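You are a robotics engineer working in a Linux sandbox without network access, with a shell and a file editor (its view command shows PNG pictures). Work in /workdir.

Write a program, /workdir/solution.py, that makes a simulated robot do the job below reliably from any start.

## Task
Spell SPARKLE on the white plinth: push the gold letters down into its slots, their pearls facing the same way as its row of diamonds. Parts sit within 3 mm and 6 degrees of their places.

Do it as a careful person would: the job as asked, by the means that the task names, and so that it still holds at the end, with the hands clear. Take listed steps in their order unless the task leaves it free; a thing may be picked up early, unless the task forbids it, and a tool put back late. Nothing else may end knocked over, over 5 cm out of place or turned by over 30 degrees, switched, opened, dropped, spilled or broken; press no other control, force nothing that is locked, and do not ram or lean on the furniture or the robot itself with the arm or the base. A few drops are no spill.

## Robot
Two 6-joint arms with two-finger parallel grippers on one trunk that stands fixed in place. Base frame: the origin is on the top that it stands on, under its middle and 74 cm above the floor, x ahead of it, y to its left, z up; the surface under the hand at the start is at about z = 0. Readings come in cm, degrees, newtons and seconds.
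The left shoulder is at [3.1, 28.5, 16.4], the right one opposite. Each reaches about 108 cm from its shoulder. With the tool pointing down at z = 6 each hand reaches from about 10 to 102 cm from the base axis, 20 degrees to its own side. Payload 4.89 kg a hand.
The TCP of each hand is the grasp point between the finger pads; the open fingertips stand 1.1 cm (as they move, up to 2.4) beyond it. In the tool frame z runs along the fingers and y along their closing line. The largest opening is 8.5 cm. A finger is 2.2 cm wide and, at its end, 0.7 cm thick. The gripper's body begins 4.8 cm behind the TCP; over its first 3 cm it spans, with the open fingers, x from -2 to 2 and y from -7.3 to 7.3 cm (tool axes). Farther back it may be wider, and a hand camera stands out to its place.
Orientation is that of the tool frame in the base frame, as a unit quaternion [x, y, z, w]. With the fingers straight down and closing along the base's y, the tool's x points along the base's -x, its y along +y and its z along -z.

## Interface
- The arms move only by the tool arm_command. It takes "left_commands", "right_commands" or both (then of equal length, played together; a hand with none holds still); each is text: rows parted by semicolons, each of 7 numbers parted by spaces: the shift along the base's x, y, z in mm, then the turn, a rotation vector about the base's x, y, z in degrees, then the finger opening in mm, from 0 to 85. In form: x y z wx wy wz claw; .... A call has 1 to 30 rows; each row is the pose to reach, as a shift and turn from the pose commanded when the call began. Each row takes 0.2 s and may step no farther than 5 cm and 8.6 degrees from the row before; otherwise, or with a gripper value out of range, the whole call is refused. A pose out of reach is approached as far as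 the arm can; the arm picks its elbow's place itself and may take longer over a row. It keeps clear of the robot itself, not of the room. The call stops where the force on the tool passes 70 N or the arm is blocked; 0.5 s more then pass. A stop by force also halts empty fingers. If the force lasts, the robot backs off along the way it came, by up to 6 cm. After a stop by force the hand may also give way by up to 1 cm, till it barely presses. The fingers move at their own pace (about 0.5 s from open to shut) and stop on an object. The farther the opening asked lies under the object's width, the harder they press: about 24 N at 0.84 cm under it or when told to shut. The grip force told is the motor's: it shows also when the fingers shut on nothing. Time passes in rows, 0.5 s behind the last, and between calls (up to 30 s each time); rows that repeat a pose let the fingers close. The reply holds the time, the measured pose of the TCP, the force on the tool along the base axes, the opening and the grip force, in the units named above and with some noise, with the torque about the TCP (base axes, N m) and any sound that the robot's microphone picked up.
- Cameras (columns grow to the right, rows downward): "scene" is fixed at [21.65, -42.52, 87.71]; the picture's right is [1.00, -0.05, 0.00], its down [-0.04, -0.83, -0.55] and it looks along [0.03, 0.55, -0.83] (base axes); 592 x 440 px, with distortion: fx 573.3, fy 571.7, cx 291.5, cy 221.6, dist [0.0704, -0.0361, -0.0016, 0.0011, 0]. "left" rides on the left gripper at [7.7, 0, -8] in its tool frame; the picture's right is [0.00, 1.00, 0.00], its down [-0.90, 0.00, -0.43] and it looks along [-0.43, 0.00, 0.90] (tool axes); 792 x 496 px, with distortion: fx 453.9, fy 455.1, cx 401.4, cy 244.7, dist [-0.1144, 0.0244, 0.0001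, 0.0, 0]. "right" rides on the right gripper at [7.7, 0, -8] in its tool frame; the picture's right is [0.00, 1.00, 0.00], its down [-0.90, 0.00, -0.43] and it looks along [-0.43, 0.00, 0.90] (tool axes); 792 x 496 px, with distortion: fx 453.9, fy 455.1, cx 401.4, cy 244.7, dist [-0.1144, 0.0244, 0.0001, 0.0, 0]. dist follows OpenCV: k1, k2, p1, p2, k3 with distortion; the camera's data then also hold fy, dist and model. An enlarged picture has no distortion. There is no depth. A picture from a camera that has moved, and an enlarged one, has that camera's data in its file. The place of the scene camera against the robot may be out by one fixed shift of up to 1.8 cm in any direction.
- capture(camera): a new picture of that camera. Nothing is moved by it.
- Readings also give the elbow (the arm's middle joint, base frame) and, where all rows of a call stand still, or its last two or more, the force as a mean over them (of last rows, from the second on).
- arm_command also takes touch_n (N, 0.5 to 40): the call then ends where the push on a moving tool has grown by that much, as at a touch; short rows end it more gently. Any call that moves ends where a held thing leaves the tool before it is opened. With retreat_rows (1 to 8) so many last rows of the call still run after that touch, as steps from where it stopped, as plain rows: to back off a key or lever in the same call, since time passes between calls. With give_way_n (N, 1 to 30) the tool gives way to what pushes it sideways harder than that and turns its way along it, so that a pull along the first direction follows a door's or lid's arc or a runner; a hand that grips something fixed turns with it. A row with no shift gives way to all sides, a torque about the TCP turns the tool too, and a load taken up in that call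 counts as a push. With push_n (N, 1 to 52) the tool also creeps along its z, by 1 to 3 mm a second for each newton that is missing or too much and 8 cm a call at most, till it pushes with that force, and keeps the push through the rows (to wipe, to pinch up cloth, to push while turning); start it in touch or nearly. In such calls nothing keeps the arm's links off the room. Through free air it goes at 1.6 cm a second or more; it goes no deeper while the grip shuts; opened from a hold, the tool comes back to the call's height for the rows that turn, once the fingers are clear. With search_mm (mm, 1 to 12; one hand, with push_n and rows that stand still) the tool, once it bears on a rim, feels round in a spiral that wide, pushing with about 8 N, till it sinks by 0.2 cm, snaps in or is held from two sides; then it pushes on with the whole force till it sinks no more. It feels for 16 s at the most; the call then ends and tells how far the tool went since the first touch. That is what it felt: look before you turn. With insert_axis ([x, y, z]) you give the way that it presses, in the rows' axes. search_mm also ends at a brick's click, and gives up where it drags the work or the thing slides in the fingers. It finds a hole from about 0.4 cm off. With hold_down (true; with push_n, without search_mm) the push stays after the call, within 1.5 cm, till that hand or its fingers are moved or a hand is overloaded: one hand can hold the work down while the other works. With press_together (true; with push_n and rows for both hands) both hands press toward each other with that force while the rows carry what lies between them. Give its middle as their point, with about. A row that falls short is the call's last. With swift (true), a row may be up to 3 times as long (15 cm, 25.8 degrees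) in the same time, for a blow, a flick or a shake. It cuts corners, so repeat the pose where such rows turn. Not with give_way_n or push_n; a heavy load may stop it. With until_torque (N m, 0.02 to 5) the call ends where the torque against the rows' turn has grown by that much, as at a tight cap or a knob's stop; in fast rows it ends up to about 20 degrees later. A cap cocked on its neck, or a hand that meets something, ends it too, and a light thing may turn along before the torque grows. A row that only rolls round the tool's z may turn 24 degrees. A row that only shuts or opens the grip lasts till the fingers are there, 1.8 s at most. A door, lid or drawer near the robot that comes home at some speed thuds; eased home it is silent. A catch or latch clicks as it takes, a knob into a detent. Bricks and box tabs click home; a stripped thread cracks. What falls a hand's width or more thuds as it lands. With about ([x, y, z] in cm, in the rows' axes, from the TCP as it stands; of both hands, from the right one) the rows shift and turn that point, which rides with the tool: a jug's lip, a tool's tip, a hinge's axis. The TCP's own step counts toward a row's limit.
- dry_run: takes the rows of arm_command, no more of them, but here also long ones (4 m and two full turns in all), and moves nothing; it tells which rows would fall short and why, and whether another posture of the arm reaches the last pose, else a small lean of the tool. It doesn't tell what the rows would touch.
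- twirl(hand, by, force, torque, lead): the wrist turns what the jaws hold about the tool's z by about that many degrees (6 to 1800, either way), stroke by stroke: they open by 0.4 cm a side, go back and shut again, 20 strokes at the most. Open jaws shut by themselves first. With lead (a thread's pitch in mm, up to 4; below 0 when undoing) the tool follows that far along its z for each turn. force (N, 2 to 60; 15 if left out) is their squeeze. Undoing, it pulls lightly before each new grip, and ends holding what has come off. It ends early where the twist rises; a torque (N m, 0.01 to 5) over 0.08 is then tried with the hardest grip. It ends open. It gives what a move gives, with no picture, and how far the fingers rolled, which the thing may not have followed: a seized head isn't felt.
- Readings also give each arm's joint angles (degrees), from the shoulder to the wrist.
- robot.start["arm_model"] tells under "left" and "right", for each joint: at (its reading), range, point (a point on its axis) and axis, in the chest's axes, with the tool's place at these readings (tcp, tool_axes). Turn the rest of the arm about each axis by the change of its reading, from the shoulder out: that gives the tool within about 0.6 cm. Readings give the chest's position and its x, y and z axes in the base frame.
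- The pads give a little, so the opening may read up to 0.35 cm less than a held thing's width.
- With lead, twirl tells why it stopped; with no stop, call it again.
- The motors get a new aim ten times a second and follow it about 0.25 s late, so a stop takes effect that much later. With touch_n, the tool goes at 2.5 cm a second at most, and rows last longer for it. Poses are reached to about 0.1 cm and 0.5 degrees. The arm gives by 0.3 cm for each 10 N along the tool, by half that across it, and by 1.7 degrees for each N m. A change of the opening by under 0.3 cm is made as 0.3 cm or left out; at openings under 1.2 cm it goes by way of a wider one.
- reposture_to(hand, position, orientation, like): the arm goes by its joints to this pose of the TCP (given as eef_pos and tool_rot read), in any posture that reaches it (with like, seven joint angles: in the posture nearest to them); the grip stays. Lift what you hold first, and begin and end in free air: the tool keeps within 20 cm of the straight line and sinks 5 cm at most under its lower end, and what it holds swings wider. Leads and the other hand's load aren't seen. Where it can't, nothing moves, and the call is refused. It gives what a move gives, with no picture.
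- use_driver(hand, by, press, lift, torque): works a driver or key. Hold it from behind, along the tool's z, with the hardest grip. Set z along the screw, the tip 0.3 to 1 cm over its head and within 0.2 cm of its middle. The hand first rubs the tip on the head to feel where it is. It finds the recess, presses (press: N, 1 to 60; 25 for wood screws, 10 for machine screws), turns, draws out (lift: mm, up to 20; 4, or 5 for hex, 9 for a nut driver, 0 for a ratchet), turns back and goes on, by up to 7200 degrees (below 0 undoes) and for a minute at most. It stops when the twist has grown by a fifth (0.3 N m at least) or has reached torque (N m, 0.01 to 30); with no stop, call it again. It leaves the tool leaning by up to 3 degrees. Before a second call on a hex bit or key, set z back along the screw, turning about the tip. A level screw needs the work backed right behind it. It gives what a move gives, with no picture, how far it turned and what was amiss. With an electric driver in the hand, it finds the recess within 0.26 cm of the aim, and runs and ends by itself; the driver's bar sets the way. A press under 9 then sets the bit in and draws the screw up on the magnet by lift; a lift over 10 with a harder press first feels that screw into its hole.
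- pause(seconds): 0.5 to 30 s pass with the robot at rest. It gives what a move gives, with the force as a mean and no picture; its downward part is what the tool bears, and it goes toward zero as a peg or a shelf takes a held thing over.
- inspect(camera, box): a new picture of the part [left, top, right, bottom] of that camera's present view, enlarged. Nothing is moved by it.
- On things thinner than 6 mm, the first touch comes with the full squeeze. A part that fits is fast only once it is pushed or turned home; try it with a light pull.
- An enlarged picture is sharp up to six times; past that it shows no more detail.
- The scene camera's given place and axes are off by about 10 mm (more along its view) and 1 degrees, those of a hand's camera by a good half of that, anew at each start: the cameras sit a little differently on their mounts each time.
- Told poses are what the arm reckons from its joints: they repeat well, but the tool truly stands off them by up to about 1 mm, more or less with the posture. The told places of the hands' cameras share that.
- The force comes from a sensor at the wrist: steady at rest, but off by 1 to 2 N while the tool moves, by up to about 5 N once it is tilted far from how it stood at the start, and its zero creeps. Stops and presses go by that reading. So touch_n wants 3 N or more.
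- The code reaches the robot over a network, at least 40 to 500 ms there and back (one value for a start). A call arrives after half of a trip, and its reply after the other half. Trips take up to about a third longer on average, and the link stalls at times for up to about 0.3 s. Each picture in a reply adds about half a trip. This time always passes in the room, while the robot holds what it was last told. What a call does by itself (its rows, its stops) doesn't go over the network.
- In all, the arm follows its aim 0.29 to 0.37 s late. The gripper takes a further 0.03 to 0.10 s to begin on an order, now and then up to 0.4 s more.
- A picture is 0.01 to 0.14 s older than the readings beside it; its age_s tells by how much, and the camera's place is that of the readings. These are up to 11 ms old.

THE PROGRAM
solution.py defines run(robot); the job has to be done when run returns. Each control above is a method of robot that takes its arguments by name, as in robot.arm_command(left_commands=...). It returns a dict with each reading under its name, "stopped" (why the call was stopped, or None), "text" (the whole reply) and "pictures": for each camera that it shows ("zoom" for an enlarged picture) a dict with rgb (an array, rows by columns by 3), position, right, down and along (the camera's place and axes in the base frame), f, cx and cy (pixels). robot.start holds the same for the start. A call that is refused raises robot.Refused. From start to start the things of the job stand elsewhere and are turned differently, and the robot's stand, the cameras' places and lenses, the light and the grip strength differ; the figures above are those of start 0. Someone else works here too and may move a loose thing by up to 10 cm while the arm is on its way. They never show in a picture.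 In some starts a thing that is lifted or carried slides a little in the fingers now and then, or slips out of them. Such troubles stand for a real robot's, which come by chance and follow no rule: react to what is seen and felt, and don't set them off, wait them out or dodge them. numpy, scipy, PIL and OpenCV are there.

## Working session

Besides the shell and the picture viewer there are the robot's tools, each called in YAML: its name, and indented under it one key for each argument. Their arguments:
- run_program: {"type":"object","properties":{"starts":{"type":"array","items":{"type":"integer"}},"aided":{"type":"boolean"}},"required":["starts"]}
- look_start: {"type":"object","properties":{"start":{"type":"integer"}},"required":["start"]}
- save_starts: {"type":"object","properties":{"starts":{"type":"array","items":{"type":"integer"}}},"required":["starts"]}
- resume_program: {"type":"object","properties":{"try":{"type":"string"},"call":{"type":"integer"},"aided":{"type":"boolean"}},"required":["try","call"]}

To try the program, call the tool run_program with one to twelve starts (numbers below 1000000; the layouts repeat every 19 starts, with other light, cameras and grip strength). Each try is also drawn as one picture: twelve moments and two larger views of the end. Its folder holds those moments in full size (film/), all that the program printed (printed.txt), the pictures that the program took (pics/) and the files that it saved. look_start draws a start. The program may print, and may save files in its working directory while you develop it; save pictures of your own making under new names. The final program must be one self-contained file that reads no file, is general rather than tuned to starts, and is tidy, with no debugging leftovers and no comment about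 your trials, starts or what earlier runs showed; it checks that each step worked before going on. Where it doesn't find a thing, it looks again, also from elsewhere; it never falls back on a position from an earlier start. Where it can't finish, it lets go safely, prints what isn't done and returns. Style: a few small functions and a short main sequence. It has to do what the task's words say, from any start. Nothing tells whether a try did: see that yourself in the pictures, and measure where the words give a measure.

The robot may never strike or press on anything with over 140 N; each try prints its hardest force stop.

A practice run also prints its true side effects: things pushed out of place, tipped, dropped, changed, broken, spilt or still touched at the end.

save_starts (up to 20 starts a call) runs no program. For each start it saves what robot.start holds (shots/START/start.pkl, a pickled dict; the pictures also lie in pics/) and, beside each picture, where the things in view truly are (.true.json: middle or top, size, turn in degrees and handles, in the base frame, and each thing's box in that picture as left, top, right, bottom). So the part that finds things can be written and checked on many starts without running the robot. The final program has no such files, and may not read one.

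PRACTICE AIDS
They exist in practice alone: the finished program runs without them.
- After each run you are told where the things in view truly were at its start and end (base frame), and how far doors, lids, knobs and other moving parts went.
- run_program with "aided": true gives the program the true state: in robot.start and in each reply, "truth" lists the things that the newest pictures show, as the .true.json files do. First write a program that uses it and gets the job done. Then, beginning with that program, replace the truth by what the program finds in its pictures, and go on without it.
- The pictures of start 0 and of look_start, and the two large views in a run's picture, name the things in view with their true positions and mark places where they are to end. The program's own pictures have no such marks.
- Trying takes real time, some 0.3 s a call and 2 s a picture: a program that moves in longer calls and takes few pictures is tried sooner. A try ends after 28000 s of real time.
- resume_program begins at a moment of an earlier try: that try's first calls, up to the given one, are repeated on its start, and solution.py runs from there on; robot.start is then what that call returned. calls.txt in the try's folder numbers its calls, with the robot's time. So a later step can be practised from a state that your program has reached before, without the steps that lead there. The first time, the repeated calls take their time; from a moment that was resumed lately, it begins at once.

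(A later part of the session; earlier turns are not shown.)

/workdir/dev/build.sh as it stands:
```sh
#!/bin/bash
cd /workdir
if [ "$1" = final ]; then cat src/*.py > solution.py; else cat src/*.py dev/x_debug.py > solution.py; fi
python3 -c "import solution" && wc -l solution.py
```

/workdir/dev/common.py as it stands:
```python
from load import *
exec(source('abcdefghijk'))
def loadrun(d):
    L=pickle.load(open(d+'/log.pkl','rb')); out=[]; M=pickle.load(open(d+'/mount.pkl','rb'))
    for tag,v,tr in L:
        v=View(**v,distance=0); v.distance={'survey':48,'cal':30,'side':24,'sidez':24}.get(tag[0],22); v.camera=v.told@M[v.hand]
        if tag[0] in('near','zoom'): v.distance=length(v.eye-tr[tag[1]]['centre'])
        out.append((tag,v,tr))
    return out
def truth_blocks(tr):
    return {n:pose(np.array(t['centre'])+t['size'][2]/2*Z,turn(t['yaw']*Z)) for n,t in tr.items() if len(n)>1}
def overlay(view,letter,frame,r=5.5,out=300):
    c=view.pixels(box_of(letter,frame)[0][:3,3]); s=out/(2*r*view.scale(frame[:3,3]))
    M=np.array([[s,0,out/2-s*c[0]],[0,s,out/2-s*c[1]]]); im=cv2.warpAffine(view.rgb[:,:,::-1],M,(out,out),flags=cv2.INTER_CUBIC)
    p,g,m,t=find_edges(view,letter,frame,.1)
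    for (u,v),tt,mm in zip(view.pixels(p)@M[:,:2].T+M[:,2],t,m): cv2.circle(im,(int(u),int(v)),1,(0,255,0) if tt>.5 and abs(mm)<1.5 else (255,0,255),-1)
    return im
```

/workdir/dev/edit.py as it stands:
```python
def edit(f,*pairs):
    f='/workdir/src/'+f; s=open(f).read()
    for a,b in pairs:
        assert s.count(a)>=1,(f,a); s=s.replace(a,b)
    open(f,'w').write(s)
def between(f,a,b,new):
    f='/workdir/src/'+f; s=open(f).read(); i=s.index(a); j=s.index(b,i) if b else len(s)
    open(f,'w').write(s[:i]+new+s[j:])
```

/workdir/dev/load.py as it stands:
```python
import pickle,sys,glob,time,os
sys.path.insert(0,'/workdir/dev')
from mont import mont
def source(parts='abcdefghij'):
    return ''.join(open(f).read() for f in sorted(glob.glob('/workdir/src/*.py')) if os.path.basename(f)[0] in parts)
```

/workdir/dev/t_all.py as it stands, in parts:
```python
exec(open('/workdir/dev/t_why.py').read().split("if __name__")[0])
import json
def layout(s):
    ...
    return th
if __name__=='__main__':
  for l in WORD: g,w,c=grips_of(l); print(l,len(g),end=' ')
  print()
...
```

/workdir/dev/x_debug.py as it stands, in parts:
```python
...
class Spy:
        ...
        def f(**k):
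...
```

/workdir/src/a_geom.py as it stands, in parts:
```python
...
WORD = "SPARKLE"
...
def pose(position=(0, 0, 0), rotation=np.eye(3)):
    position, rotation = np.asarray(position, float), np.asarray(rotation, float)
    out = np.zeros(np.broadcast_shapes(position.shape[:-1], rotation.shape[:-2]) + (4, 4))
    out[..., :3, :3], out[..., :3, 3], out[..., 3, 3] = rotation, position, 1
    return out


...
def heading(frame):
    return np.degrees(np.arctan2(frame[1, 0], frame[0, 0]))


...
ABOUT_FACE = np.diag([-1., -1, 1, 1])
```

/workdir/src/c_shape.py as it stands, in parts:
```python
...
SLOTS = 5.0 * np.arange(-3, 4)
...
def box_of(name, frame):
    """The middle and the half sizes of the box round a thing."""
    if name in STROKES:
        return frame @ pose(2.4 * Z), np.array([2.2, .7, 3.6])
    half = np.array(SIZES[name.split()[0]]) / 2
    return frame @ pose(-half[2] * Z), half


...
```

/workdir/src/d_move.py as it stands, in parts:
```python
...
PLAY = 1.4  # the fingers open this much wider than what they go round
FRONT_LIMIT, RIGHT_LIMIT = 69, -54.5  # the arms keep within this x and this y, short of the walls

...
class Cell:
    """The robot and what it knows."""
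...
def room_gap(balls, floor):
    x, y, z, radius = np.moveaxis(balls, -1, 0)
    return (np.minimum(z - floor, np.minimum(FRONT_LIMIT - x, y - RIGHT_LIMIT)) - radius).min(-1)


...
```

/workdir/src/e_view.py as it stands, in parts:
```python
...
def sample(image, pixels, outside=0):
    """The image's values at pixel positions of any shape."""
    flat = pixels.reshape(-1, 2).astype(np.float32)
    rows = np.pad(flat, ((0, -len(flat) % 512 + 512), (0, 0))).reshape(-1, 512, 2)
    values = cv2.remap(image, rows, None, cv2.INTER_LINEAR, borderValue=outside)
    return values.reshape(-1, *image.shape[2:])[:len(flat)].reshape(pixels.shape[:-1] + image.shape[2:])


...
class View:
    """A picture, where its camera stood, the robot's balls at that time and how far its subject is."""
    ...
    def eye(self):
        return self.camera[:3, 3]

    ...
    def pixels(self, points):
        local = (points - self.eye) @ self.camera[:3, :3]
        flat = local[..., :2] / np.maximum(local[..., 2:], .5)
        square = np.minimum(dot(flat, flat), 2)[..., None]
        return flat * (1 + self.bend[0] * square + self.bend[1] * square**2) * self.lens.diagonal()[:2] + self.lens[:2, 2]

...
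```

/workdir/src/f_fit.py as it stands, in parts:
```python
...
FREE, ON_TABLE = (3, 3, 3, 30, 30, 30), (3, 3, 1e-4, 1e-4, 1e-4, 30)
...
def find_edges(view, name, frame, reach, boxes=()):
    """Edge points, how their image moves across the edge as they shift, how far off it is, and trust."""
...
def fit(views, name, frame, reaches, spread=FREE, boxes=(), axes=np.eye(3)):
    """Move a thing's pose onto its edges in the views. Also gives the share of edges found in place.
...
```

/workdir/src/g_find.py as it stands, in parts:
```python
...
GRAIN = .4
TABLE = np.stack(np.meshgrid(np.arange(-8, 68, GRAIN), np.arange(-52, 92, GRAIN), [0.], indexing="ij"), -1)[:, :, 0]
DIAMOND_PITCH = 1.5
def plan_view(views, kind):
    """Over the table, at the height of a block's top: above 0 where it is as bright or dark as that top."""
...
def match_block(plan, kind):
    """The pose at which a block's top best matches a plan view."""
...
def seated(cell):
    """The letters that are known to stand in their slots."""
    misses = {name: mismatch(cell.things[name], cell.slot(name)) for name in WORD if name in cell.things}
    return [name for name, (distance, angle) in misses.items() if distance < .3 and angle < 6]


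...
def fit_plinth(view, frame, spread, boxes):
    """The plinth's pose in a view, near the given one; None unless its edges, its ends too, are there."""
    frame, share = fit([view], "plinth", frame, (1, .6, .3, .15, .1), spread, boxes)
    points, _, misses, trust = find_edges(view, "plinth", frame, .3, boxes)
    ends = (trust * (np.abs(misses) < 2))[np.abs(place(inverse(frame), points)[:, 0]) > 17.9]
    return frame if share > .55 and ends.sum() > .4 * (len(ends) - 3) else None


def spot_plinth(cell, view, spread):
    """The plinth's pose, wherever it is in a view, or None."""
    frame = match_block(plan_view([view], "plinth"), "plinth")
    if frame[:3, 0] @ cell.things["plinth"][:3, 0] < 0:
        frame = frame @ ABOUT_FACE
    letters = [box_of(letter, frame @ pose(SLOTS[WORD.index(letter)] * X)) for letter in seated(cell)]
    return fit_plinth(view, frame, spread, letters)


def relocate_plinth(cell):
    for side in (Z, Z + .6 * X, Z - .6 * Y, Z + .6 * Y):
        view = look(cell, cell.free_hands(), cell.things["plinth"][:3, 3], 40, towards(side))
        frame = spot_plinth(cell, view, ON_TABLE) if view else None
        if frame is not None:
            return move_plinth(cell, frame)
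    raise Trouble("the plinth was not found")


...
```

View /workdir/runs/009_start4/film.png

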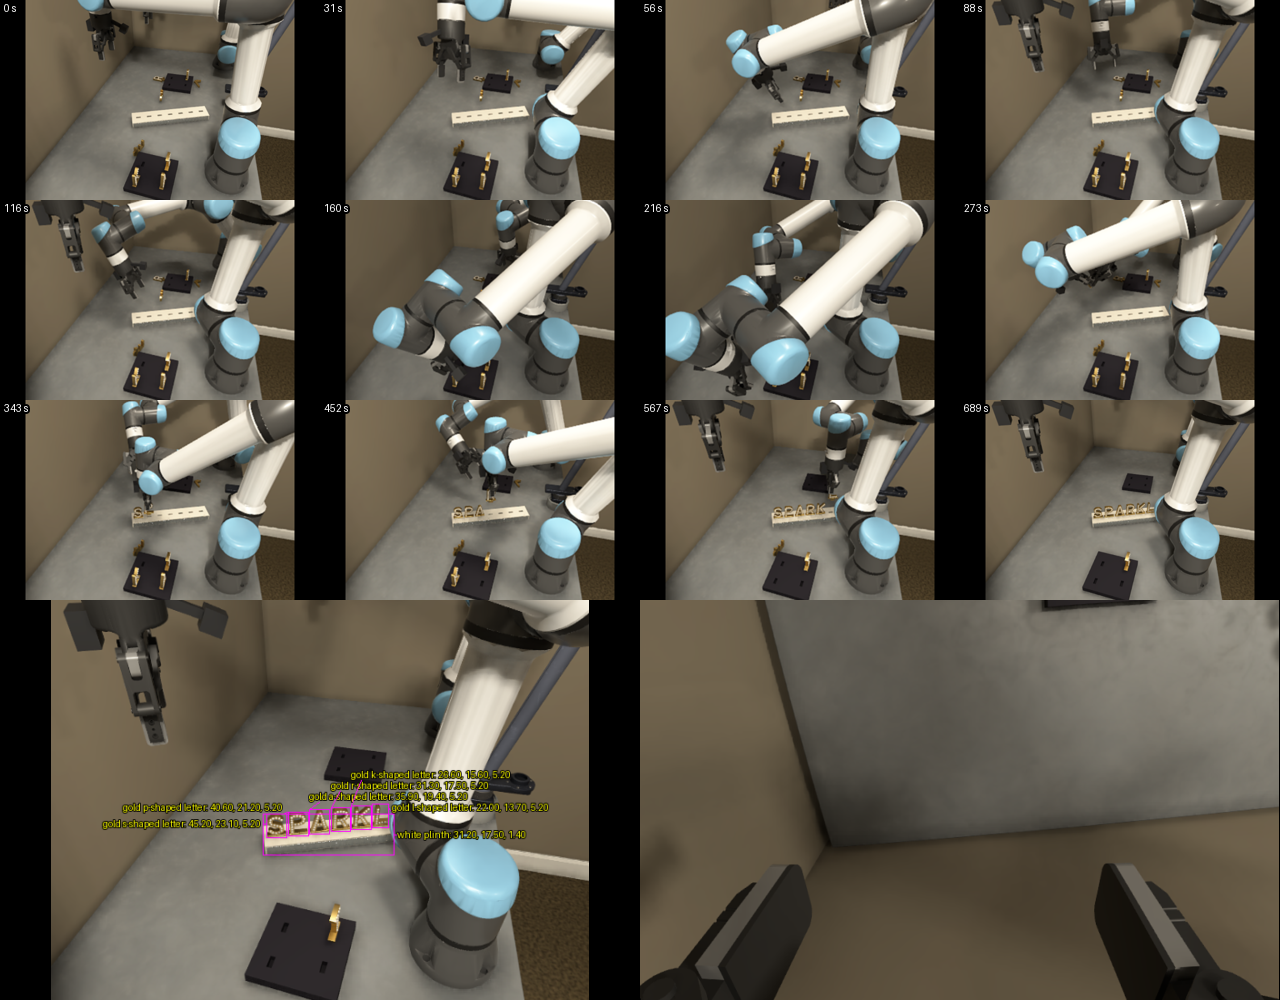

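```bash
cd /workdir && cat >> dev/common.py <<'EOF'
def mkview(d):
    d=dict(d); rgb=cv2.imdecode(d.pop('png'),1); return View(rgb=rgb,**d)
def loadlog(r):
    r=glob.glob('/workdir/runs/'+r)[0]
    return pickle.load(open(r+'/log.pkl','rb'))
def mkcell(st):
    c=Cell(None,st['now'])
    for k,v in st.items():
        if k!='now': setattr(c,k,v.copy() if isinstance(v,dict) else v)
    return c
def mosaic(views,z=0,x=(-20,85),y=(-70,110),g=.2):
    G=np.stack(np.meshgrid(np.arange(x[1],x[0],-g),np.arange(y[1],y[0],-g),[z],indexing='ij'),-1)[:,:,0]
    S=[]
    for v in views:
        p=v.pixels(G); im=sample(v.smooth,p); im[sample(v.free,p)<.99]=np.nan; S.append(im)
    import warnings; warnings.simplefilter('ignore')
    im=np.nan_to_num(np.nanmedian(S,0)).astype(np.uint8)[:,:,::-1].copy()
    for yy in range(-60,111,10):
        u=int((y[1]-yy)/g); cv2.line(im,(u,0),(u,8),(0,255,255),1); cv2.putText(im,str(yy),(u-10,20),0,.35,(0,255,255))
    for xx in range(-10,81,10):
        u=int((x[1]-xx)/g); cv2.line(im,(0,u),(8,u),(0,255,255),1); cv2.putText(im,str(xx),(10,u+4),0,.35,(0,255,255))
    return im
EOF
cat > dev/t_mos.py <<'EOF'
exec(open('/workdir/dev/common.py').read())
ims=[]
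for r in sys.argv[1:]:
    L=loadlog(r); V=[mkview(e[3]) for e in L if e[0]=='view' and e[2]==('survey',)][:10]
    m=[e for e in L if e[0]=='view'][-1][4]['mount']
    for v in V: v.camera=v.told@m.get(v.hand,np.eye(4))
    ims.append(mosaic(V))
cv2.imwrite('/workdir/v/m.png',np.vstack(ims))
EOF
cd dev && python3 t_mos.py 009_start3 009_start4
```

```text
(no output)
```

View /workdir/v/m.png

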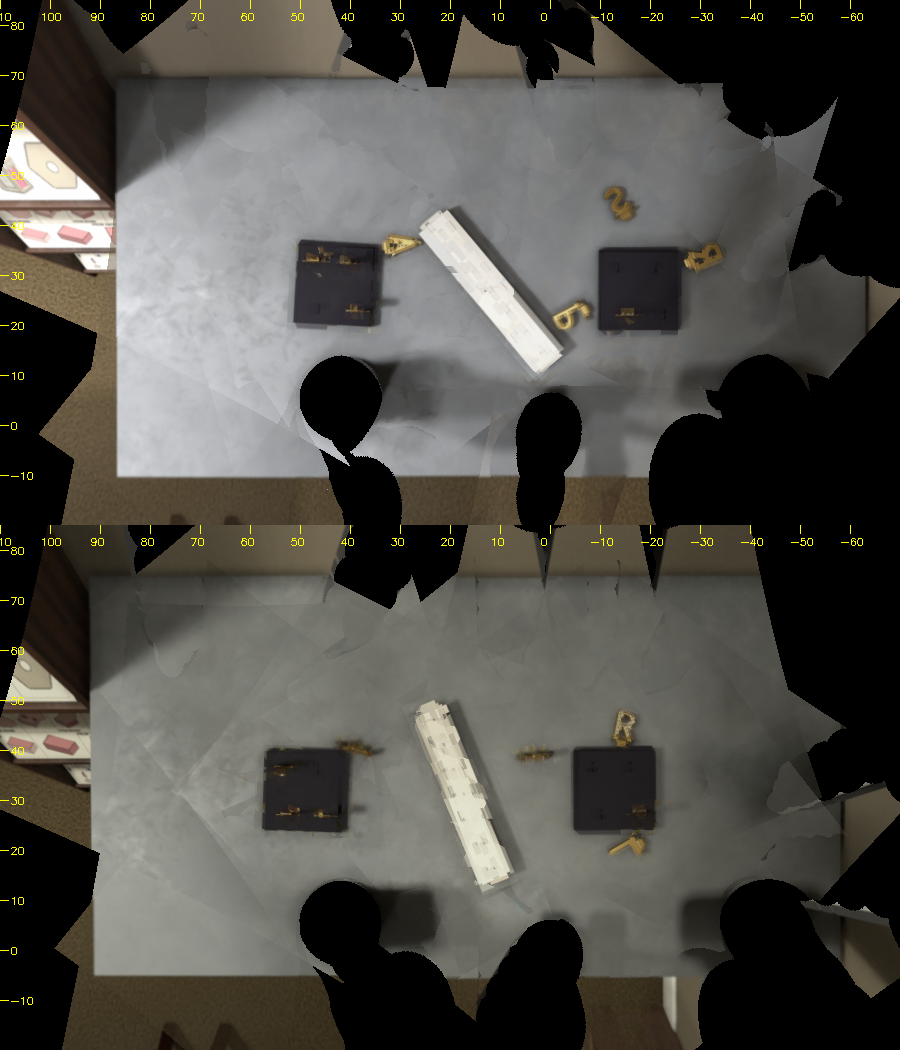

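```bash
cd /workdir/dev && cat > t_rng.py <<'EOF'
exec(open('/workdir/dev/t_all.py').read().split("if __name__")[0])
for s in range(19):
    th=layout(s); P=np.array([box_of(n,f)[0][:3,3] for n,f in th.items() if len(n)==1])
    print(s,{n:(np.round(f[:2,3],1).tolist(),round(heading(f))) for n,f in th.items() if len(n)>1},P.min(0).round(),P.max(0).round())
EOF
python3 t_rng.py; cut -c1-200 ../runs/009_start4/printed.txt | head -150
```

```text
   0    0.0  > survey
  20   36.9   > calibrate left
  22   42.8       fit plinth share 0.81 moved 0.51 1.5
  25   50.7       fit plinth share 0.97 moved 0.42 1.1
  27   55.8       fit plinth share 0.96 moved 0.54 1.1
  29   60.4       fit plinth share 0.97 moved 0.44 1.0
  31   63.6       fit plinth share 0.81 moved 0.52 1.4
  34   71.6       fit plinth share 0.97 moved 0.42 1.1
  34   71.6      mount (P([-0.11, -0.25, 0.49] r[-0.5, 0.3, -0.1]) P([31.38, 17.47, 2.8] r[0.0, -0.0, 22.1]) 0.41)
  34   71.6   > calibrate right
  36   76.8       fit plinth share 0.81 moved 1.17 1.4
  40   89.5       fit plinth share 0.97 moved 0.54 1.6
  42   95.0       fit plinth share 0.75 moved 1.08 2.0
  44   99.0       fit plinth share 0.97 moved 0.85 1.4
  46  102.3       fit plinth share 0.80 moved 1.17 1.3
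  49  110.2       fit plinth share 0.97 moved 0.54 1.6
  51  115.7       fit plinth share 0.75 moved 1.12 2.1
  53  119.8       fit plinth share 0.97 moved 0.87 1.4
  53  119.8      mount (P([0.41, 0.25, 1.05] r[-0.4, -0.3, 0.1]) P([31.16, 17.41, 2.8] r[-0.0, -0.0, 22.2]) 0.33)
  53  119.8   > find_stands [10]
  53  119.8      fit stand 1 share 0.60 moved 0.13 0.3
  53  119.8      fit stand 2 share 0.65 moved 0.11 2.1
  53  119.8      fit stand 3 share 0.07 moved 0.37 2.5
  53  119.8   > find_front
  56  129.1       fit plinth share 0.97 moved 0.18 1.2
  56  129.1    = diamond_evidence -1.79 cpu 0.0
  58  133.2       fit plinth share 0.96 moved 0.15 1.0
  58  133.2    = diamond_evidence 2.66 cpu 0.0
  58  133.2   > examine [21.65, -16.32, 1.54] ()
  64  149.6    = recognise (L P([21.27, -17.45, 0.72] r[29.2, -110.9, -110.4]) True) cpu 3.0
  64  149.6   = examine True cpu 3.3
  64  149.6   > examine [27.22, 44.98, 4.86] [3]
  71  170.5    = recognise (T P([27.06, 45.26, 2.07] r[2.0, -3.5, 87.3]) False) cpu 2.1
  73  177.9    = recognise (T P([27.04, 45.12, 1.98] r[0.9, 0.1, -92.9]) True) cpu 2.5
  73  177.9   = examine True cpu 5.2
  73  177.9   > examine [36.42, 53.16, 4.69] [7]
  76  189.4    = recognise (K P([36.4, 53.58, 1.97] r[-0.1, 0.0, -92.7]) True) cpu 2.8
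  76  189.4   = examine True cpu 2.9
  76  189.4   > examine [27.5, 52.04, 3.78] [8]
  76  189.4    = recognise (A P([27.3, 52.32, 2.06] r[0.7, -0.1, -92.8]) True) cpu 3.6
  76  189.4   = examine True cpu 3.6
  76  189.4   > examine [27.8, -16.63, 4.62] [8]
  76  189.4    = recognise (P P([27.38, -16.93, 2.1] r[-0.1, 0.4, -90.0]) True) cpu 2.7
  76  189.4   = examine True cpu 2.7
  76  189.4   > examine [41.91, -14.08, 1.31] [8]
  80  208.1    = recognise (R P([41.4, -14.27, 0.7] r[-65.6, 79.1, -75.5]) True) cpu 2.9
  80  208.1   = examine True cpu 3.3
  80  208.1   > examine [40.02, 39.81, 1.93] [10]
  82  215.7    = recognise (E P([40.52, 41.95, 2.24] r[61.1, -77.8, 55.9]) True) cpu 2.7
  82  215.7   = examine True cpu 3.0
  82  215.7   > examine [38.71, 2.63, 2.52] [11]
  87  230.0    = recognise (S P([38.82, 0.78, 2.25] r[-78.8, 69.2, 71.2]) True) cpu 2.9
  87  230.0   = examine True cpu 3.1
  87  230.0     plinth at [31.35, 17.57, 1.4] yaw -158.0 tilt 0 | true [31.2, 17.5, 1.4] -158.0 0
  87  230.0     stand 1 at [32.28, -12.45, 1.0] yaw 90.3 tilt 0 | true [31.7, 49.2, 1.0] -92.0 0
  87  230.0     stand 2 at [31.9, 49.16, 1.0] yaw 87.9 tilt 0
  87  230.0     L at [20.09, -15.36, 0.71] yaw -150.4 tilt 90 | true [20.2, -15.3, 0.7] -151.0 90
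  87  230.0     T at [27.02, 45.1, 4.38] yaw -92.8 tilt 1 | true [27.0, 45.0, 4.4] -92.0 0
  87  230.0     K at [36.4, 53.58, 4.37] yaw -92.7 tilt 0 | true [36.3, 53.5, 4.4] -92.0 0
  87  230.0     A at [27.28, 52.31, 4.46] yaw -92.8 tilt 1 | true [27.3, 52.2, 4.4] -92.0 0
  87  230.0     P at [27.39, -16.94, 4.5] yaw -90.0 tilt 0 | true [27.5, -16.9, 4.4] -90.0 0
  87  230.0     R at [43.75, -14.71, 0.6] yaw -100.5 tilt 93 | true [43.8, -14.7, 0.6] -101.0 92
  87  230.0     E at [39.9, 39.64, 2.1] yaw -85.9 tilt 94 | true [39.9, 39.7, 2.1] -105.0 94
  87  230.0     S at [38.53, 3.16, 2.03] yaw -78.1 tilt 95 | true [38.6, 3.1, 2.0] -84.0 95
  87  230.0  > fetch
  87  230.0     plan S (1.92 right P([-1.01, -0.1, 1.2] r[0.0, 90.0, 0.0]) 1.35) cpu 1.6
  87  230.0   > pick S right P([-1.01, -0.1, 1.2] r[0.0, 90.0, 0.0]) 1.35
  90  242.3      fit S share 0.95 moved 0.06 0.5
  93  249.2      closed 1.4 want 1.35
  95  252.8  > hand_over right
  95  252.8   = plan_handover (P([-0.7, -0.1, 5.71] r[180.0, 0.0, 0.0]) 1.20 P([48.62, 17.31, 17.39] r[-30.3, 37.5, 52.5])) cpu 0.8
 100  267.9   > measure_hold right [2]
 100  267.9      fit S share 0.95 moved 0.12 1.0
 100  267.9     held S at [49.42, 18.91, 19.03] yaw 50.7 tilt 47 | true [49.5, 18.9, 19.1] 51.0 47 grip P([-1.0, -0.02, 1.19] r[1.1, 89.4, 0.9]) open 1.4
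 103  275.1     closed 1.2 want 1.20
 105  279.4  > insert left
 110  296.2   > sight_slot left (right)
 112  296.2       fit plinth share 0.97 moved 0.24 0.3
 112  296.2      fit plinth share 0.92 moved 0.13 0.1
 112  296.2    > measure_hold left [2]
 112  296.2       fit S share 0.88 moved 0.19 1.0
 112  296.2      held S at [45.11, 23.11, 13.89] yaw -157.4 tilt 1 | true [45.2, 23.2, 13.9] -158.0 1 grip P([-0.85, -0.15, 5.62] r[-179.8, 1.1, 0.6]) open 1.2
 114  301.6   > sight_slot left (right)
 116  301.6       fit plinth share 0.97 moved 0.01 0.0
 116  301.6      fit plinth share 0.90 moved 0.09 0.1
 116  301.6    > measure_hold left [2]
 116  301.6       fit S share 0.96 moved 0.03 0.4
 116  301.6      held S at [45.17, 23.04, 7.39] yaw -158.0 tilt 1 | true [45.2, 23.1, 7.4] -159.0 0 grip P([-0.86, -0.12, 5.61] r[-179.8, 0.8, 0.1]) open 1.2
 118  307.3    STOP stopped in row 16 (left hand): the force on the tool changed by as much as was asked; the commanded pose now lies on the row's line, as far along as the tool got [[-0.2, 0.2, 0.7],
 118  307.3   > sight_slot left (right)
 120  307.3       fit plinth share 0.97 moved 0.01 0.0
 120  307.3      fit plinth share 0.89 moved 0.06 0.1
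 120  307.3    > measure_hold left [2]
 120  307.3       fit S share 0.92 moved 0.05 0.2
 120  307.3      held S at [45.17, 23.04, 5.27] yaw -157.4 tilt 0 | true [45.2, 23.1, 5.2] -158.0 0 grip P([-0.84, -0.14, 5.56] r[-179.7, 1.0, -0.1]) open 1.2
 122  311.8  > fetch
 122  311.8     plan P (0.45 left P([-0.7, -0.1, 5.01] r[180.0, 0.0, 0.0]) 1.20) cpu 2.1
 122  311.8   > pick P left P([-0.7, -0.1, 5.01] r[180.0, 0.0, 0.0]) 1.20
 125  320.3      fit P share 0.96 moved 0.27 1.2
 128  327.1      closed 1.2 want 1.20
 130  330.5  > insert left
 133  337.9   > sight_slot left (right)
 135  337.9       fit plinth share 0.97 moved 0.04 0.0
 135  337.9      fit plinth share 0.93 moved 0.15 0.2
 135  337.9    > measure_hold left [2]
 135  337.9       fit P share 0.95 moved 0.15 0.5
 135  337.9      held P at [40.37, 21.05, 13.75] yaw -157.3 tilt 0 | true [40.5, 21.1, 13.7] -158.0 0 grip P([-0.81, -0.17, 5.13] r[-179.7, 0.8, 0.3]) open 1.2
 137  343.4   > sight_slot left (right)
 139  343.4       fit plinth share 0.97 moved 0.00 0.0
 139  343.4      fit plinth share 0.88 moved 0.11 0.2
 139  343.4    > measure_hold left [2]
 139  343.4       fit P share 0.95 moved 0.05 0.2
 139  343.4      held P at [40.51, 21.17, 7.48] yaw -157.9 tilt 0 | true [40.6, 21.2, 7.5] -158.0 0 grip P([-0.8, -0.15, 5.09] r[-179.6, 0.6, 0.2]) open 1.2
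 141  349.0    STOP stopped in row 16 (left hand): the force on the tool changed by as much as was asked; the commanded pose now lies on the row's line, as far along as the tool got [[-0.3, -0.2, 0.4]
 141  349.0   > sight_slot left (right)
 143  349.0       fit plinth share 0.97 moved 0.01 0.0
 143  349.0      fit plinth share 0.87 moved 0.10 0.2
 143  349.0    > measure_hold left [2]
 143  349.0       fit P share 0.94 moved 0.01 0.2
 143  349.0      held P at [40.5, 21.15, 5.23] yaw -157.8 tilt 0 | true [40.6, 21.2, 5.2] -158.0 0 grip P([-0.8, -0.16, 5.08] r[-179.6, 0.8, -0.0]) open 1.2
 145  353.8  > fetch
 145  353.8     plan A (0.52 left P([0.08, -0.1, 4.23] r[178.5, 0.0, 23.5]) 1.20) cpu 0.8
 145  353.8   > pick A left P([0.08, -0.1, 4.23] r[178.5, 0.0, 23.5]) 1.20
 148  359.7      fit A share 0.93 moved 0.20 1.1
 151  366.4      closed 1.2 want 1.20
 153  369.8  > insert left
 156  376.7   > sight_slot left (right)
 158  376.7       fit plinth share 0.96 moved 0.03 0.0
 158  376.7      fit plinth share 0.94 moved 0.13 0.2
 158  376.7    > measure_hold left [2]
 158  376.7       fit A share 0.81 moved 0.20 0.6
 158  376.7      held A at [35.76, 19.08, 13.81] yaw -158.0 tilt 1 | true [35.8, 19.2, 13.8] -158.0 1 grip P([-0.04, -0.15, 4.2] r[178.2, 0.4, 22.7]) open 1.2
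 160  382.1   > sight_slot left (right)
 162  382.1       fit plinth share 0.95 moved 0.00 0.0
 162  382.1      fit plinth share 0.92 moved 0.08 0.3
 162  382.1    > measure_hold left [2]
 162  382.1       fit A share 0.87 moved 0.08 1.2
 162  382.1      held A at [35.85, 19.26, 7.47] yaw -158.6 tilt 1 | true [35.9, 19.4, 7.4] -158.0 0 grip P([-0.08, -0.17, 4.13] r[177.9, 1.5, 24.1]) open 1.2
 164  387.7    STOP stopped in row 15 (left hand): the force on the tool changed by as much as was asked; the commanded pose now lies on the row's line, as far along as the tool got [[-0.6, -1.3, 1.0]
 164  387.7   > sight_slot left (right)
 166  387.7       fit plinth share 0.94 moved 0.01 0.0
 166  387.7      fit plinth share 0.91 moved 0.07 0.2
 166  387.7    > measure_hold left [2]
 166  387.7       fit A share 0.87 moved 0.03 0.2
 166  387.7      held A at [35.87, 19.27, 5.35] yaw -157.6 tilt 0 | true [35.9, 19.4, 5.2] -157.0 1 grip P([-0.08, -0.17, 4.11] r[177.9, 1.2, 24.2]) open 1.2
 168  392.4  > fetch
 168  392.4     plan R (1.84 right P([0.0, -1.71, 0.94] r[-69.3, 69.3, 69.3]) 4.40) cpu 1.5
 168  392.4   > pick R right P([0.0, -1.71, 0.94] r[-69.3, 69.3, 69.3]) 4.40
 171  400.0      fit R share 0.95 moved 0.06 0.1
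 174  406.8      closed 4.4 want 4.40Traceback (most recent call last):
  File "/workdir/dev/t_rng.py", line 1, in <module>
    exec(open('/workdir/dev/t_all.py').read().split("if __name__")[0])
    ~~~~^^^^^^^^^^^^^^^^^^^^^^^^^^^^^^^^^^^^^^^^^^^^^^^^^^^^^^^^^^^^^^
  File "<string>", line 1
    exec(open('/workdir/dev/t_why.py').read().split("
                                                    ^
SyntaxError: unterminated string literal (detected at line 1)
```

```bash
cd /workdir/dev && python3 - <<'EOF'
s=open('t_all.py').read()
i=s.index('import json'); j=s.index("if __name__=='__main__':\n  for l")
w=open('t_why.py').read(); a=w.index('def why'); b=w.index("if __name__")
open('common.py','a').write(s[i:j]+w[a:b])
open('t_all.py','w').write("exec(open('/workdir/dev/common.py').read())\n"+s[j:])
EOF
cat > t_rng.py <<'EOF'
exec(open('/workdir/dev/common.py').read())
for s in range(19):
    th=layout(s); P=np.array([box_of(n,f)[0][:3,3] for n,f in th.items() if len(n)==1])
    print(s,{n:(np.round(f[:2,3],1).tolist(),round(heading(f))) for n,f in th.items() if len(n)>1},P.min(0).round(),P.max(0).round())
EOF
python3 t_rng.py
```

```text
0 {'plinth': ([23.1, 14.7], -168), 'stand 0': ([27.0, -12.5], -90)} [ 12. -17.   1.] [32. 52.  4.]
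1 {'plinth': ([27.7, 14.6], 31), 'stand 0': ([27.0, -12.5], -90)} [ 22. -15.   1.] [36. 61.  4.]
2 {'plinth': ([33.8, 22.0], -23), 'stand 1': ([32.0, 46.5], -90), 'stand 0': ([32.0, -12.5], -90)} [ 16. -26.   1.] [44. 50.  4.]
3 {'plinth': ([27.0, 11.7], -140), 'stand 0': ([27.0, -17.5], -90)} [ 22. -30.   1.] [44. 47.  4.]
4 {'plinth': ([31.2, 17.5], -158), 'stand 0': ([32.0, -12.5], -90)} [ 20. -17.   1.] [44. 54.  4.]
5 {'plinth': ([23.1, 22.5], -171), 'stand 0': ([27.0, -7.5], -90), 'stand 1': ([27.0, 51.5], -90)} [ 18. -12.   1.] [40. 68.  4.]
6 {'plinth': ([34.4, 18.8], 132), 'stand 1': ([32.0, 46.5], -90), 'stand 0': ([32.0, -12.5], -90)} [ 18. -22.   1.] [36. 51.  4.]
7 {'plinth': ([28.4, 18.0], -110), 'stand 1': ([32.0, 46.5], -90), 'stand 0': ([32.0, -12.5], -90)} [ 19. -15.   1.] [48. 50.  4.]
8 {'plinth': ([24.9, 15.2], -137), 'stand 0': ([32.0, -17.5], -90), 'stand 1': ([32.2, 41.5], -83)} [ 27. -32.   1.] [43. 54.  4.]
9 {'plinth': ([29.6, 24.0], -33), 'stand 0': ([32.0, -7.5], -90), 'stand 1': ([31.8, 51.3], -92)} [ 20. -22.   1.] [46. 54.  4.]
10 {'plinth': ([26.9, 16.9], 78), 'stand 0': ([31.2, -12.4], -90), 'stand 1': ([32.0, 46.5], -90)} [ 27. -25.   1.] [47. 55.  4.]
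11 {'plinth': ([25.5, 22.8], 40), 'stand 0': ([32.0, -7.5], -90), 'stand 1': ([32.0, 51.5], -90)} [ 17. -16.   1.] [50. 59.  4.]
12 {'plinth': ([27.4, 16.3], -35), 'stand 0': ([32.0, -12.5], -90), 'stand 1': ([32.0, 46.5], -90)} [ 15. -28.   1.] [47. 61.  4.]
13 {'plinth': ([29.2, 13.7], 23), 'stand 0': ([32.0, -12.5], -90)} [ 22. -25.   1.] [46. 51.  4.]
14 {'plinth': ([25.6, 21.1], -126), 'stand 0': ([32.0, -7.5], -90), 'stand 1': ([32.0, 51.5], -90)} [ 22. -21.   1.] [49. 59.  4.]
15 {'plinth': ([20.4, 27.9], -9), 'stand 1': ([27.0, 51.5], -90), 'stand 0': ([27.0, -7.5], -90)} [ 18. -10.   1.] [36. 65.  4.]
16 {'plinth': ([35.0, 6.5], 161), 'stand 0': ([31.3, -15.9], -90)} [ 27. -13.   1.] [47. 46.  4.]
17 {'plinth': ([27.6, 25.4], -17), 'stand 0': ([27.0, -7.5], -90)} [ 14. -16.   1.] [36. 55.  4.]
18 {'plinth': ([24.5, 17.3], -84), 'stand 0': ([32.0, -12.5], -90)} [ 19. -19.   1.] [47. 58.  4.]
```

```bash
cd /workdir/dev && cat >> common.py <<'EOF'
def edges_pic(view,name,frame,reach=.3,boxes=(),zoom=1):
    im=cv2.resize(view.rgb[:,:,::-1],None,fx=zoom,fy=zoom,interpolation=cv2.INTER_CUBIC).copy()
    p,g,m,t=find_edges(view,name,frame,reach,boxes)
    for (u,v),tt,mm in zip((view.pixels(p)+.5)*zoom,t,m): cv2.circle(im,(int(u),int(v)),2,(0,255,0) if tt>.5 and abs(mm)<1.5 else (255,0,255),-1)
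    return im
def grid(ims,cols,path='/workdir/v/m.png'):
    h=max(i.shape[0] for i in ims); w=max(i.shape[1] for i in ims)
    ims=[np.pad(i,((0,h-i.shape[0]),(0,w-i.shape[1]),(0,0))) for i in ims]; ims+=[ims[0]*0]*(-len(ims)%cols)
    cv2.imwrite(path,np.vstack([np.hstack(ims[k:k+cols]) for k in range(0,len(ims),cols)]))
def views_of(L,calls): return [(mkview(e[3]),mkcell(e[4]),e[5]) for e in L if e[0]=='view' and e[1] in calls]
EOF
cat > t_p.py <<'EOF'
exec(open('/workdir/dev/common.py').read())
L=loadlog('009_start4'); ims=[]
for v,c,tr in views_of(L,(22,36,42,296)):
    f=match_block(plan_view([v],'plinth'),'plinth'); f,sh=fit([v],'plinth',f,(1,.6,.3,.15,.1),FREE); print(sh)
    ims.append(edges_pic(v,'plinth',f))
grid(ims,2)
EOF
python3 t_p.py
```

```text
0.81186837
0.80836964
0.7521258
0.16451779
```

View /workdir/v/m.png

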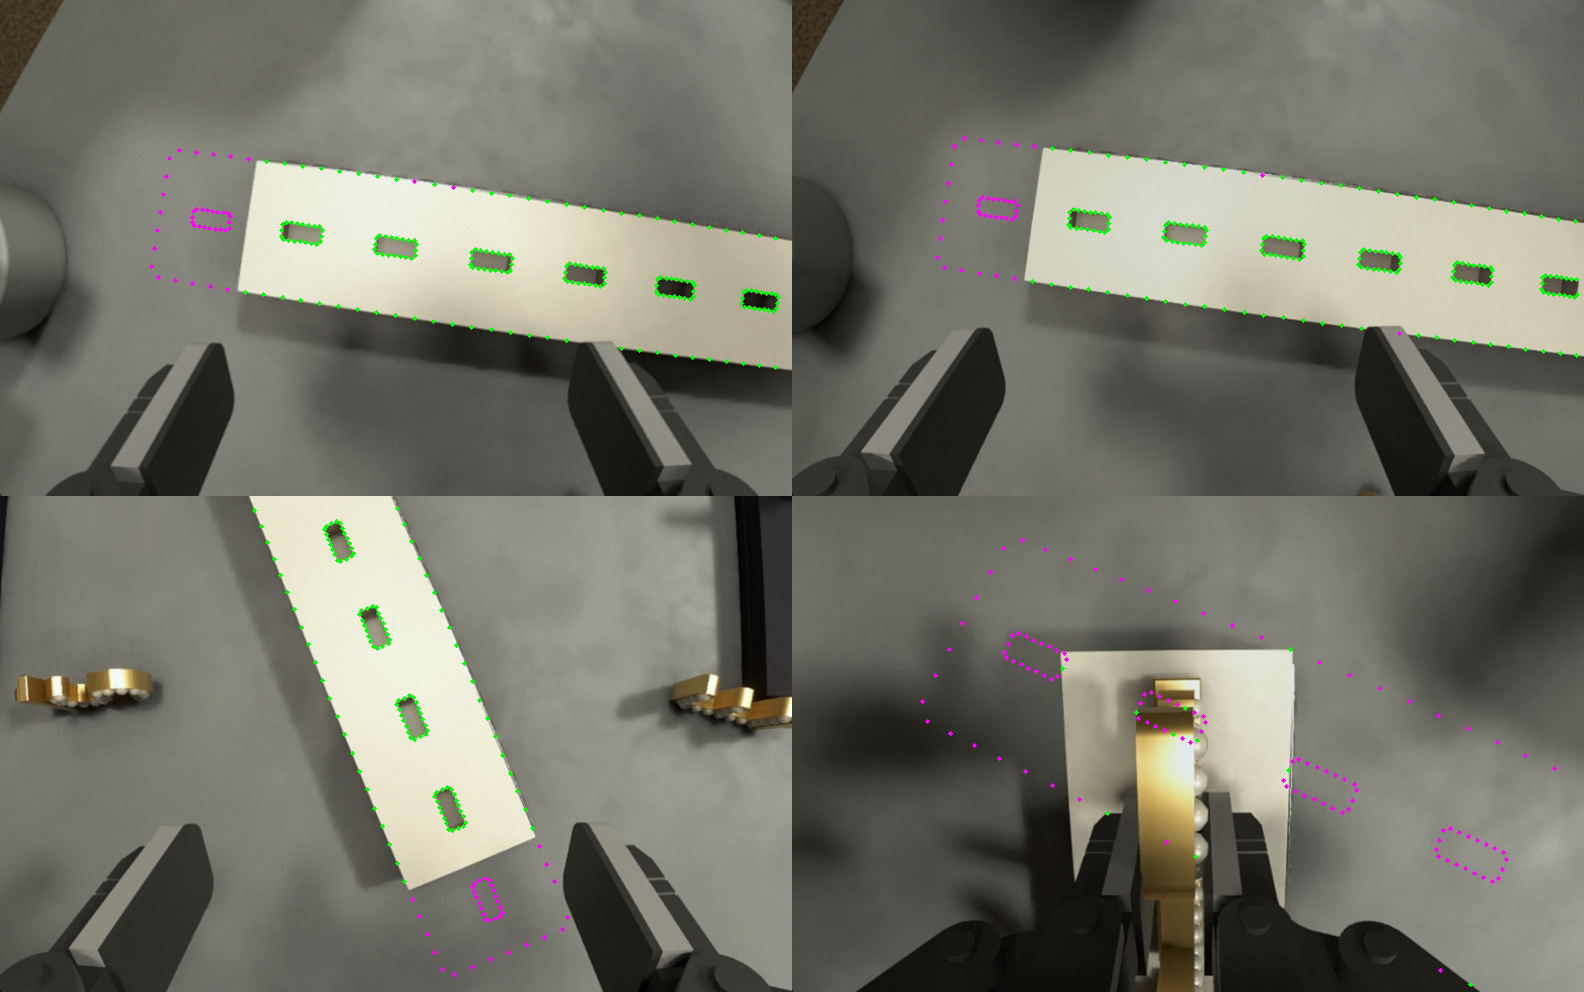

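```bash
cd /workdir/dev && python3 - <<'EOF'
from edit import *
edit('d_move.py',("FRONT_LIMIT, RIGHT_LIMIT = 69, -54.5  # the arms keep within this x and this y, short of the walls","FRONT_LIMIT, RIGHT_LIMIT, LEFT_LIMIT = 69, -54.5, 85  # the arms keep within these, short of the walls and the shelf"),
("np.minimum(z - floor, np.minimum(FRONT_LIMIT - x, y - RIGHT_LIMIT))","np.min([z - floor, FRONT_LIMIT - x, y - RIGHT_LIMIT, LEFT_LIMIT - y], 0)"))
edit('g_find.py',("np.arange(-8, 68, GRAIN), np.arange(-52, 92, GRAIN)","np.arange(-3, 66, GRAIN), np.arange(-50, 83, GRAIN)"))
between('g_find.py','def spot_plinth','def relocate_plinth','''def spot_plinth(cell, view, spread):
    """The plinth's pose, wherever it is in a view, or None."""
    known, matched = cell.things["plinth"], match_block(plan_view([view], "plinth"), "plinth")
    if matched[:3, 0] @ known[:3, 0] < 0:
        matched = matched @ ABOUT_FACE
    for start in (known, *(matched @ pose(shift * X) for shift in (0, -5, 5, -10, 10))):
        letters = [box_of(letter, start @ pose(SLOTS[WORD.index(letter)] * X)) for letter in seated(cell)]
        frame = fit_plinth(view, start, spread, letters)
        if frame is not None:
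            return frame
    return None


''')
EOF
cat > t_w.py <<'EOF'
exec(open('/workdir/dev/common.py').read())
for a in sys.argv[1:]:
    s,l=int(a[:-1]),a[-1]
    st=pickle.load(open('/workdir/shots/%s/start.pkl'%s,'rb')); cell=Cell(None,st); cell.things=layout(s); print(a,cell.things[l][:3].round(2).tolist()); why(cell,l)
EOF
python3 t_w.py 14A 7A 15A 17A 2K
```

```text
14A [[-0.86, -0.0, 0.52, 20.26], [0.52, -0.0, 0.86, 42.14], [0.0, 1.0, 0.0, 0.7]]
A left table 115 things 40 ik 0
A right table 115 things 40 ik 32
    [ 3.4 -3.9 -2.4 60.4 47.4 26.8  7.9] [ 74.  50.  82. 166.  99.  12.] [ 0.3   0.49 -0.82] 2.0 0.75 [ True  True  True]
    [ 3.4 -3.9 -2.4 61.6 47.4 26.8  7.9] [  74.   50.   82.  166.   99. -168.] [ 0.3   0.49 -0.82] 2.0 0.75 [ True  True  True]
    [ 3.2 -4.7 -2.1 61.6 48.7 26.7  7.9] [ 74.  52.  80. 165.  98.  12.] [ 0.3   0.49 -0.82] 4.4 0.56 [ True  True  True]
    [ 3.2 -4.7 -2.1 62.8 48.7 26.7  7.9] [  74.   52.   80.  165.   98. -168.] [ 0.3   0.49 -0.82] 4.4 0.56 [ True  True  True]
    [ 3.  -4.8 -2.1 61.6 48.7 26.8  7.9] [ 74.  52.  80. 165.  98.  12.] [ 0.3   0.49 -0.82] 4.4 0.36 [ True  True  True]
    [ 3.  -4.8 -2.1 62.8 48.7 26.8  7.9] [  74.   52.   80.  165.   98. -168.] [ 0.3   0.49 -0.82] 4.4 0.36 [ True  True  True]
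7A [[-0.67, 0.0, -0.74, 21.48], [-0.74, -0.0, 0.67, 48.69], [0.0, 1.0, 0.0, 0.7]]
A left table 115 things 22 ik 4
    [ 5.  23.3 64.5  4.9  7.6  6.4  7.5] [-62.  -8. 150. 109. 102. 162.] [-0.44 -0.36 -0.82] 7.2 1.42 [ True  True  True]
    [ 4.8 23.7 64.6  4.9  7.5  6.3  7.5] [-62.  -7. 150. 110. 102. 162.] [-0.44 -0.36 -0.82] 7.2 1.22 [ True  True  True]
    [ 4.8 23.7 64.6  2.2  7.5  6.1  7.5] [-62.  -7. 150. 110. 102. -18.] [-0.44 -0.36 -0.82] 7.2 1.22 [ True  True  True]
    [ 5.  23.3 64.5  2.1  7.6  6.1  7.5] [-62.  -8. 150. 109. 102. -18.] [-0.44 -0.36 -0.82] 7.2 1.42 [ True  True  True]
A right table 115 things 22 ik 14
    [-3.4 -7.7 -7.1 69.4 56.2 26.9  6.3] [  79.   65.   61.  172.  114. -159.] [ 0.51  0.57 -0.64] 7.2 1.4 [ True  True  True]
    [ 3.7 -7.8 -7.7 72.  59.1 26.3  6.5] [ 79.  64.  52. 145. 111.  34.] [ 0.44  0.36 -0.82] 7.2 1.42 [ True  True  True]
    [ 3.7 -7.8 -7.7 72.9 59.1 26.3  6.5] [  79.   64.   52.  145.  111. -146.] [ 0.44  0.36 -0.82] 7.2 1.42 [ True  True  True]
    [-3.6 -7.8 -7.1 69.4 56.2 26.9  6.3] [  79.   66.   61.  172.  114. -159.] [ 0.51  0.57 -0.64] 7.2 1.2 [ True  True  True]
    [ 3.5 -7.7 -7.9 72.  59.1 26.3  6.5] [ 79.  64.  52. 145. 111.  34.] [ 0.44  0.36 -0.82] 7.2 1.22 [ True  True  True]
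    [ 3.5 -7.7 -7.9 72.9 59.1 26.3  6.5] [  79.   64.   52.  145.  111. -146.] [ 0.44  0.36 -0.82] 7.2 1.22 [ True  True  True]
15A [[0.89, 0.0, -0.45, 19.19], [-0.45, 0.0, -0.89, 40.04], [0.0, 1.0, 0.0, 0.7]]
A left table 115 things 83 ik 17
    [ 4.8 14.6 57.3  2.2  4.1  3.7  7. ] [-12. -14. 155. 110. 107. 155.] [-0.54  0.18 -0.82] 7.2 1.22 [ True  True  True]
    [ 5.  14.5 57.3  2.2  4.2  3.8  7. ] [-12. -14. 155. 109. 107. 155.] [-0.54  0.18 -0.82] 7.2 1.42 [ True  True  True]
    [ 4.8 15.3 57.2  2.1  4.1  3.6  6.8] [ -7. -13. 155. 112. 109. 151.] [-0.51  0.26 -0.82] 7.2 1.05 [ True  True  True]
    [ 5.  15.3 57.2  2.1  4.2  3.7  6.8] [ -7. -14. 155. 111. 109. 151.] [-0.51  0.26 -0.82] 7.2 1.25 [ True  True  True]
    [ 4.8 15.9 57.2  2.   4.2  3.7  6.7] [ -3. -12. 155. 113. 110. 149.] [-0.48  0.31 -0.82] 7.2 1.13 [ True  True  True]
    [ 5.  15.9 57.2  2.   4.3  3.8  6.7] [ -3. -13. 155. 112. 110. 149.] [-0.48  0.31 -0.82] 7.2 1.33 [ True  True  True]
A right table 115 things 83 ik 71
    [ 1.6  1.9  3.3 60.2 51.5 25.8 12.9] [ 58.  53.  73. 120.  40.  82.] [-0.68  0.35 -0.64] 7.2 1.4 [ True  True  True]
    [ 1.6  1.7  3.4 60.8 53.9 25.7 12.8] [ 58.  55.  67. 109.  41.  73.] [-0.72  0.27 -0.64] 7.2 1.48 [ True  True  True]
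    [ 5.   0.   3.  60.5 50.6 25.9 11.9] [ 61.  50.  75. 128.  55. -85.] [-0.48  0.31 -0.82] 7.2 1.33 [ True  True  True]
    [ 5.   0.   2.5 60.5 50.6 25.9 11.9] [ 61.  50.  75. 128.  55.  95.] [-0.48  0.31 -0.82] 7.2 1.33 [ True  True  True]
    [ 4.8  0.   3.  60.6 50.6 25.9 11.9] [ 61.  50.  75. 128.  55. -85.] [-0.48  0.31 -0.82] 7.2 1.13 [ True  True  True]
    [ 4.8  0.   2.5 60.6 50.6 25.9 11.9] [ 61.  50.  75. 128.  55.  95.] [-0.48  0.31 -0.82] 7.2 1.13 [ True  True  True]
17A [[-0.12, 0.99, 0.0, 22.6], [-0.99, -0.12, 0.0, 54.7], [0.0, 0.0, 1.0, 2.0]]
A left table 220 things 214 ik 56
    [ 6.6 28.9 69.6  6.2 16.   7.   9. ] [-80.  -4. 137.  88.  88.   2.] [-0.09 -0.7  -0.71] 1.2 0.31 [ True  True  True]
    [ 6.6 29.6 69.6  6.1 15.7  7.   9. ] [-80.  -3. 138.  90.  88.   2.] [-0.09 -0.7  -0.71] 1.2 0.18 [ True  True  True]
    [ 5.9 30.3 69.7  6.8 16.3  7.6  9. ] [-81.  -2. 137.  90.  88.   2.] [-0.09 -0.7  -0.71] 1.2 0.27 [ True  True  True]
    [ 5.9 29.6 69.7  6.9 16.7  7.6  9. ] [-81.  -3. 136.  88.  88.   2.] [-0.09 -0.7  -0.71] 1.2 0.35 [ True  True  True]
    [ 5.9 31.8 69.9  6.6 15.8  7.6  9. ] [-81.   0. 138.  93.  88.   2.] [-0.09 -0.7  -0.71] 1.2 0.15 [ True  True  True]
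    [ 6.2 31.1 69.8  5.9 15.1  7.   9. ] [-80.  -1. 139.  93.  88.   2.] [-0.09 -0.7  -0.71] 1.2 0.1 [ True  True  True]
A right table 220 things 214 ik 54
    [-4.3 -4.6  1.8 68.  54.9 25.  10. ] [ 69.  64.  65. 188.  78.  -7.] [ 0.11  0.86 -0.5 ] 1.2 0.42 [ True  True  True]
    [-2.9 -4.7  2.4 69.4 56.5 25.5 10. ] [ 69.  65.  61. 185.  78.  -7.] [ 0.11  0.86 -0.5 ] 1.2 0.46 [ True  True  True]
    [-4.3 -4.9  2.5 69.4 56.3 25.4 10. ] [ 69.  66.  61. 186.  78.  -7.] [ 0.11  0.86 -0.5 ] 1.2 0.21 [ True  True  True]
    [-5.  -4.6  1.6 68.  54.8 24.9 10. ] [ 69.  65.  64. 189.  78.  -7.] [ 0.11  0.86 -0.5 ] 1.2 0.38 [ True  True  True]
    [-5.  -4.9  2.4 69.5 56.2 25.3 10. ] [ 69.  67.  61. 187.  78.  -7.] [ 0.11  0.86 -0.5 ] 1.2 0.13 [ True  True  True]
    [-5.  -5.   2.9 70.2 57.  25.5 10. ] [ 70.  68.  59. 186.  78.  -7.] [ 0.11  0.86 -0.5 ] 1.2 0.15 [ True  True  True]
2K [[0.85, 0.02, -0.53, 17.47], [0.53, -0.03, 0.85, 47.47], [0.0, -1.0, -0.03, 0.7]]
K left table 146 things 106 ik 15
    [ 4.8 21.1 63.8  2.9  5.1  4.4  7. ] [-62. -11. 154. 112. 108. 150.] [-0.49 -0.29 -0.82] 7.2 1.12 [ True  True  True]
    [ 5.  20.8 63.7  2.9  5.2  4.5  7. ] [-62. -11. 153. 111. 108. 150.] [-0.49 -0.29 -0.82] 7.2 1.32 [ True  True  True]
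    [ 1.6 35.  72.6  2.3 11.8  5.3  7.9] [-90.   4. 144.  97.  99.  -9.] [-0.15 -0.77 -0.62] 0.9 0.88 [ True  True  True]
    [ 1.6 35.5 72.6  2.8 12.3  5.7  7.9] [-90.   5. 143.  97.  98.  -9.] [-0.15 -0.77 -0.62] 0.9 0.89 [ True  True  True]
    [ 1.6 28.3 64.6  3.1 10.9  8.3  6. ] [-56.   4. 145. 103. 110. -21.] [-0.67 -0.37 -0.64] 7.2 1.47 [ True  True  True]
    [ 1.4 35.8 72.6  2.8 12.2  5.8  7.9] [-90.   5. 144.  98.  98.  -9.] [-0.15 -0.77 -0.62] 0.9 0.69 [ True  True  True]
K right table 146 things 106 ik 51
    [-0.2 -2.9 -2.  70.4 57.1 26.4 12.3] [ 67.  64.  59. 153.  51. 132.] [-0.43  0.61 -0.67] 3.6 1.08 [ True  True  True]
    [ 0.  -2.9 -1.9 70.4 57.1 26.4 12.3] [ 67.  64.  59. 153.  51. 132.] [-0.43  0.61 -0.67] 3.6 1.28 [ True  True  True]
    [ 5.2 -3.   0.1 67.9 54.6 26.2 11.3] [ 66.  56.  65. 141.  63. -51.] [-0.29  0.46 -0.84] 2.0 0.75 [ True  True  True]
    [ 5.2 -3.   0.1 67.9 54.6 26.2 11.3] [ 66.  56.  65. 141.  63. 129.] [-0.29  0.46 -0.84] 2.0 0.75 [ True  True  True]
    [ 5.  -3.4 -1.3 68.8 55.5 26.2 11.3] [ 67.  57.  63. 140.  64. -50.] [-0.29  0.46 -0.84] 4.4 0.56 [ True  True  True]
    [ 5.  -3.4 -1.3 68.9 55.5 26.2 11.3] [ 67.  57.  63. 140.  64. 130.] [-0.29  0.46 -0.84] 4.4 0.56 [ True  True  True]
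```

```bash
cd /workdir && dev/build.sh
```

```text
1581 solution.py
```

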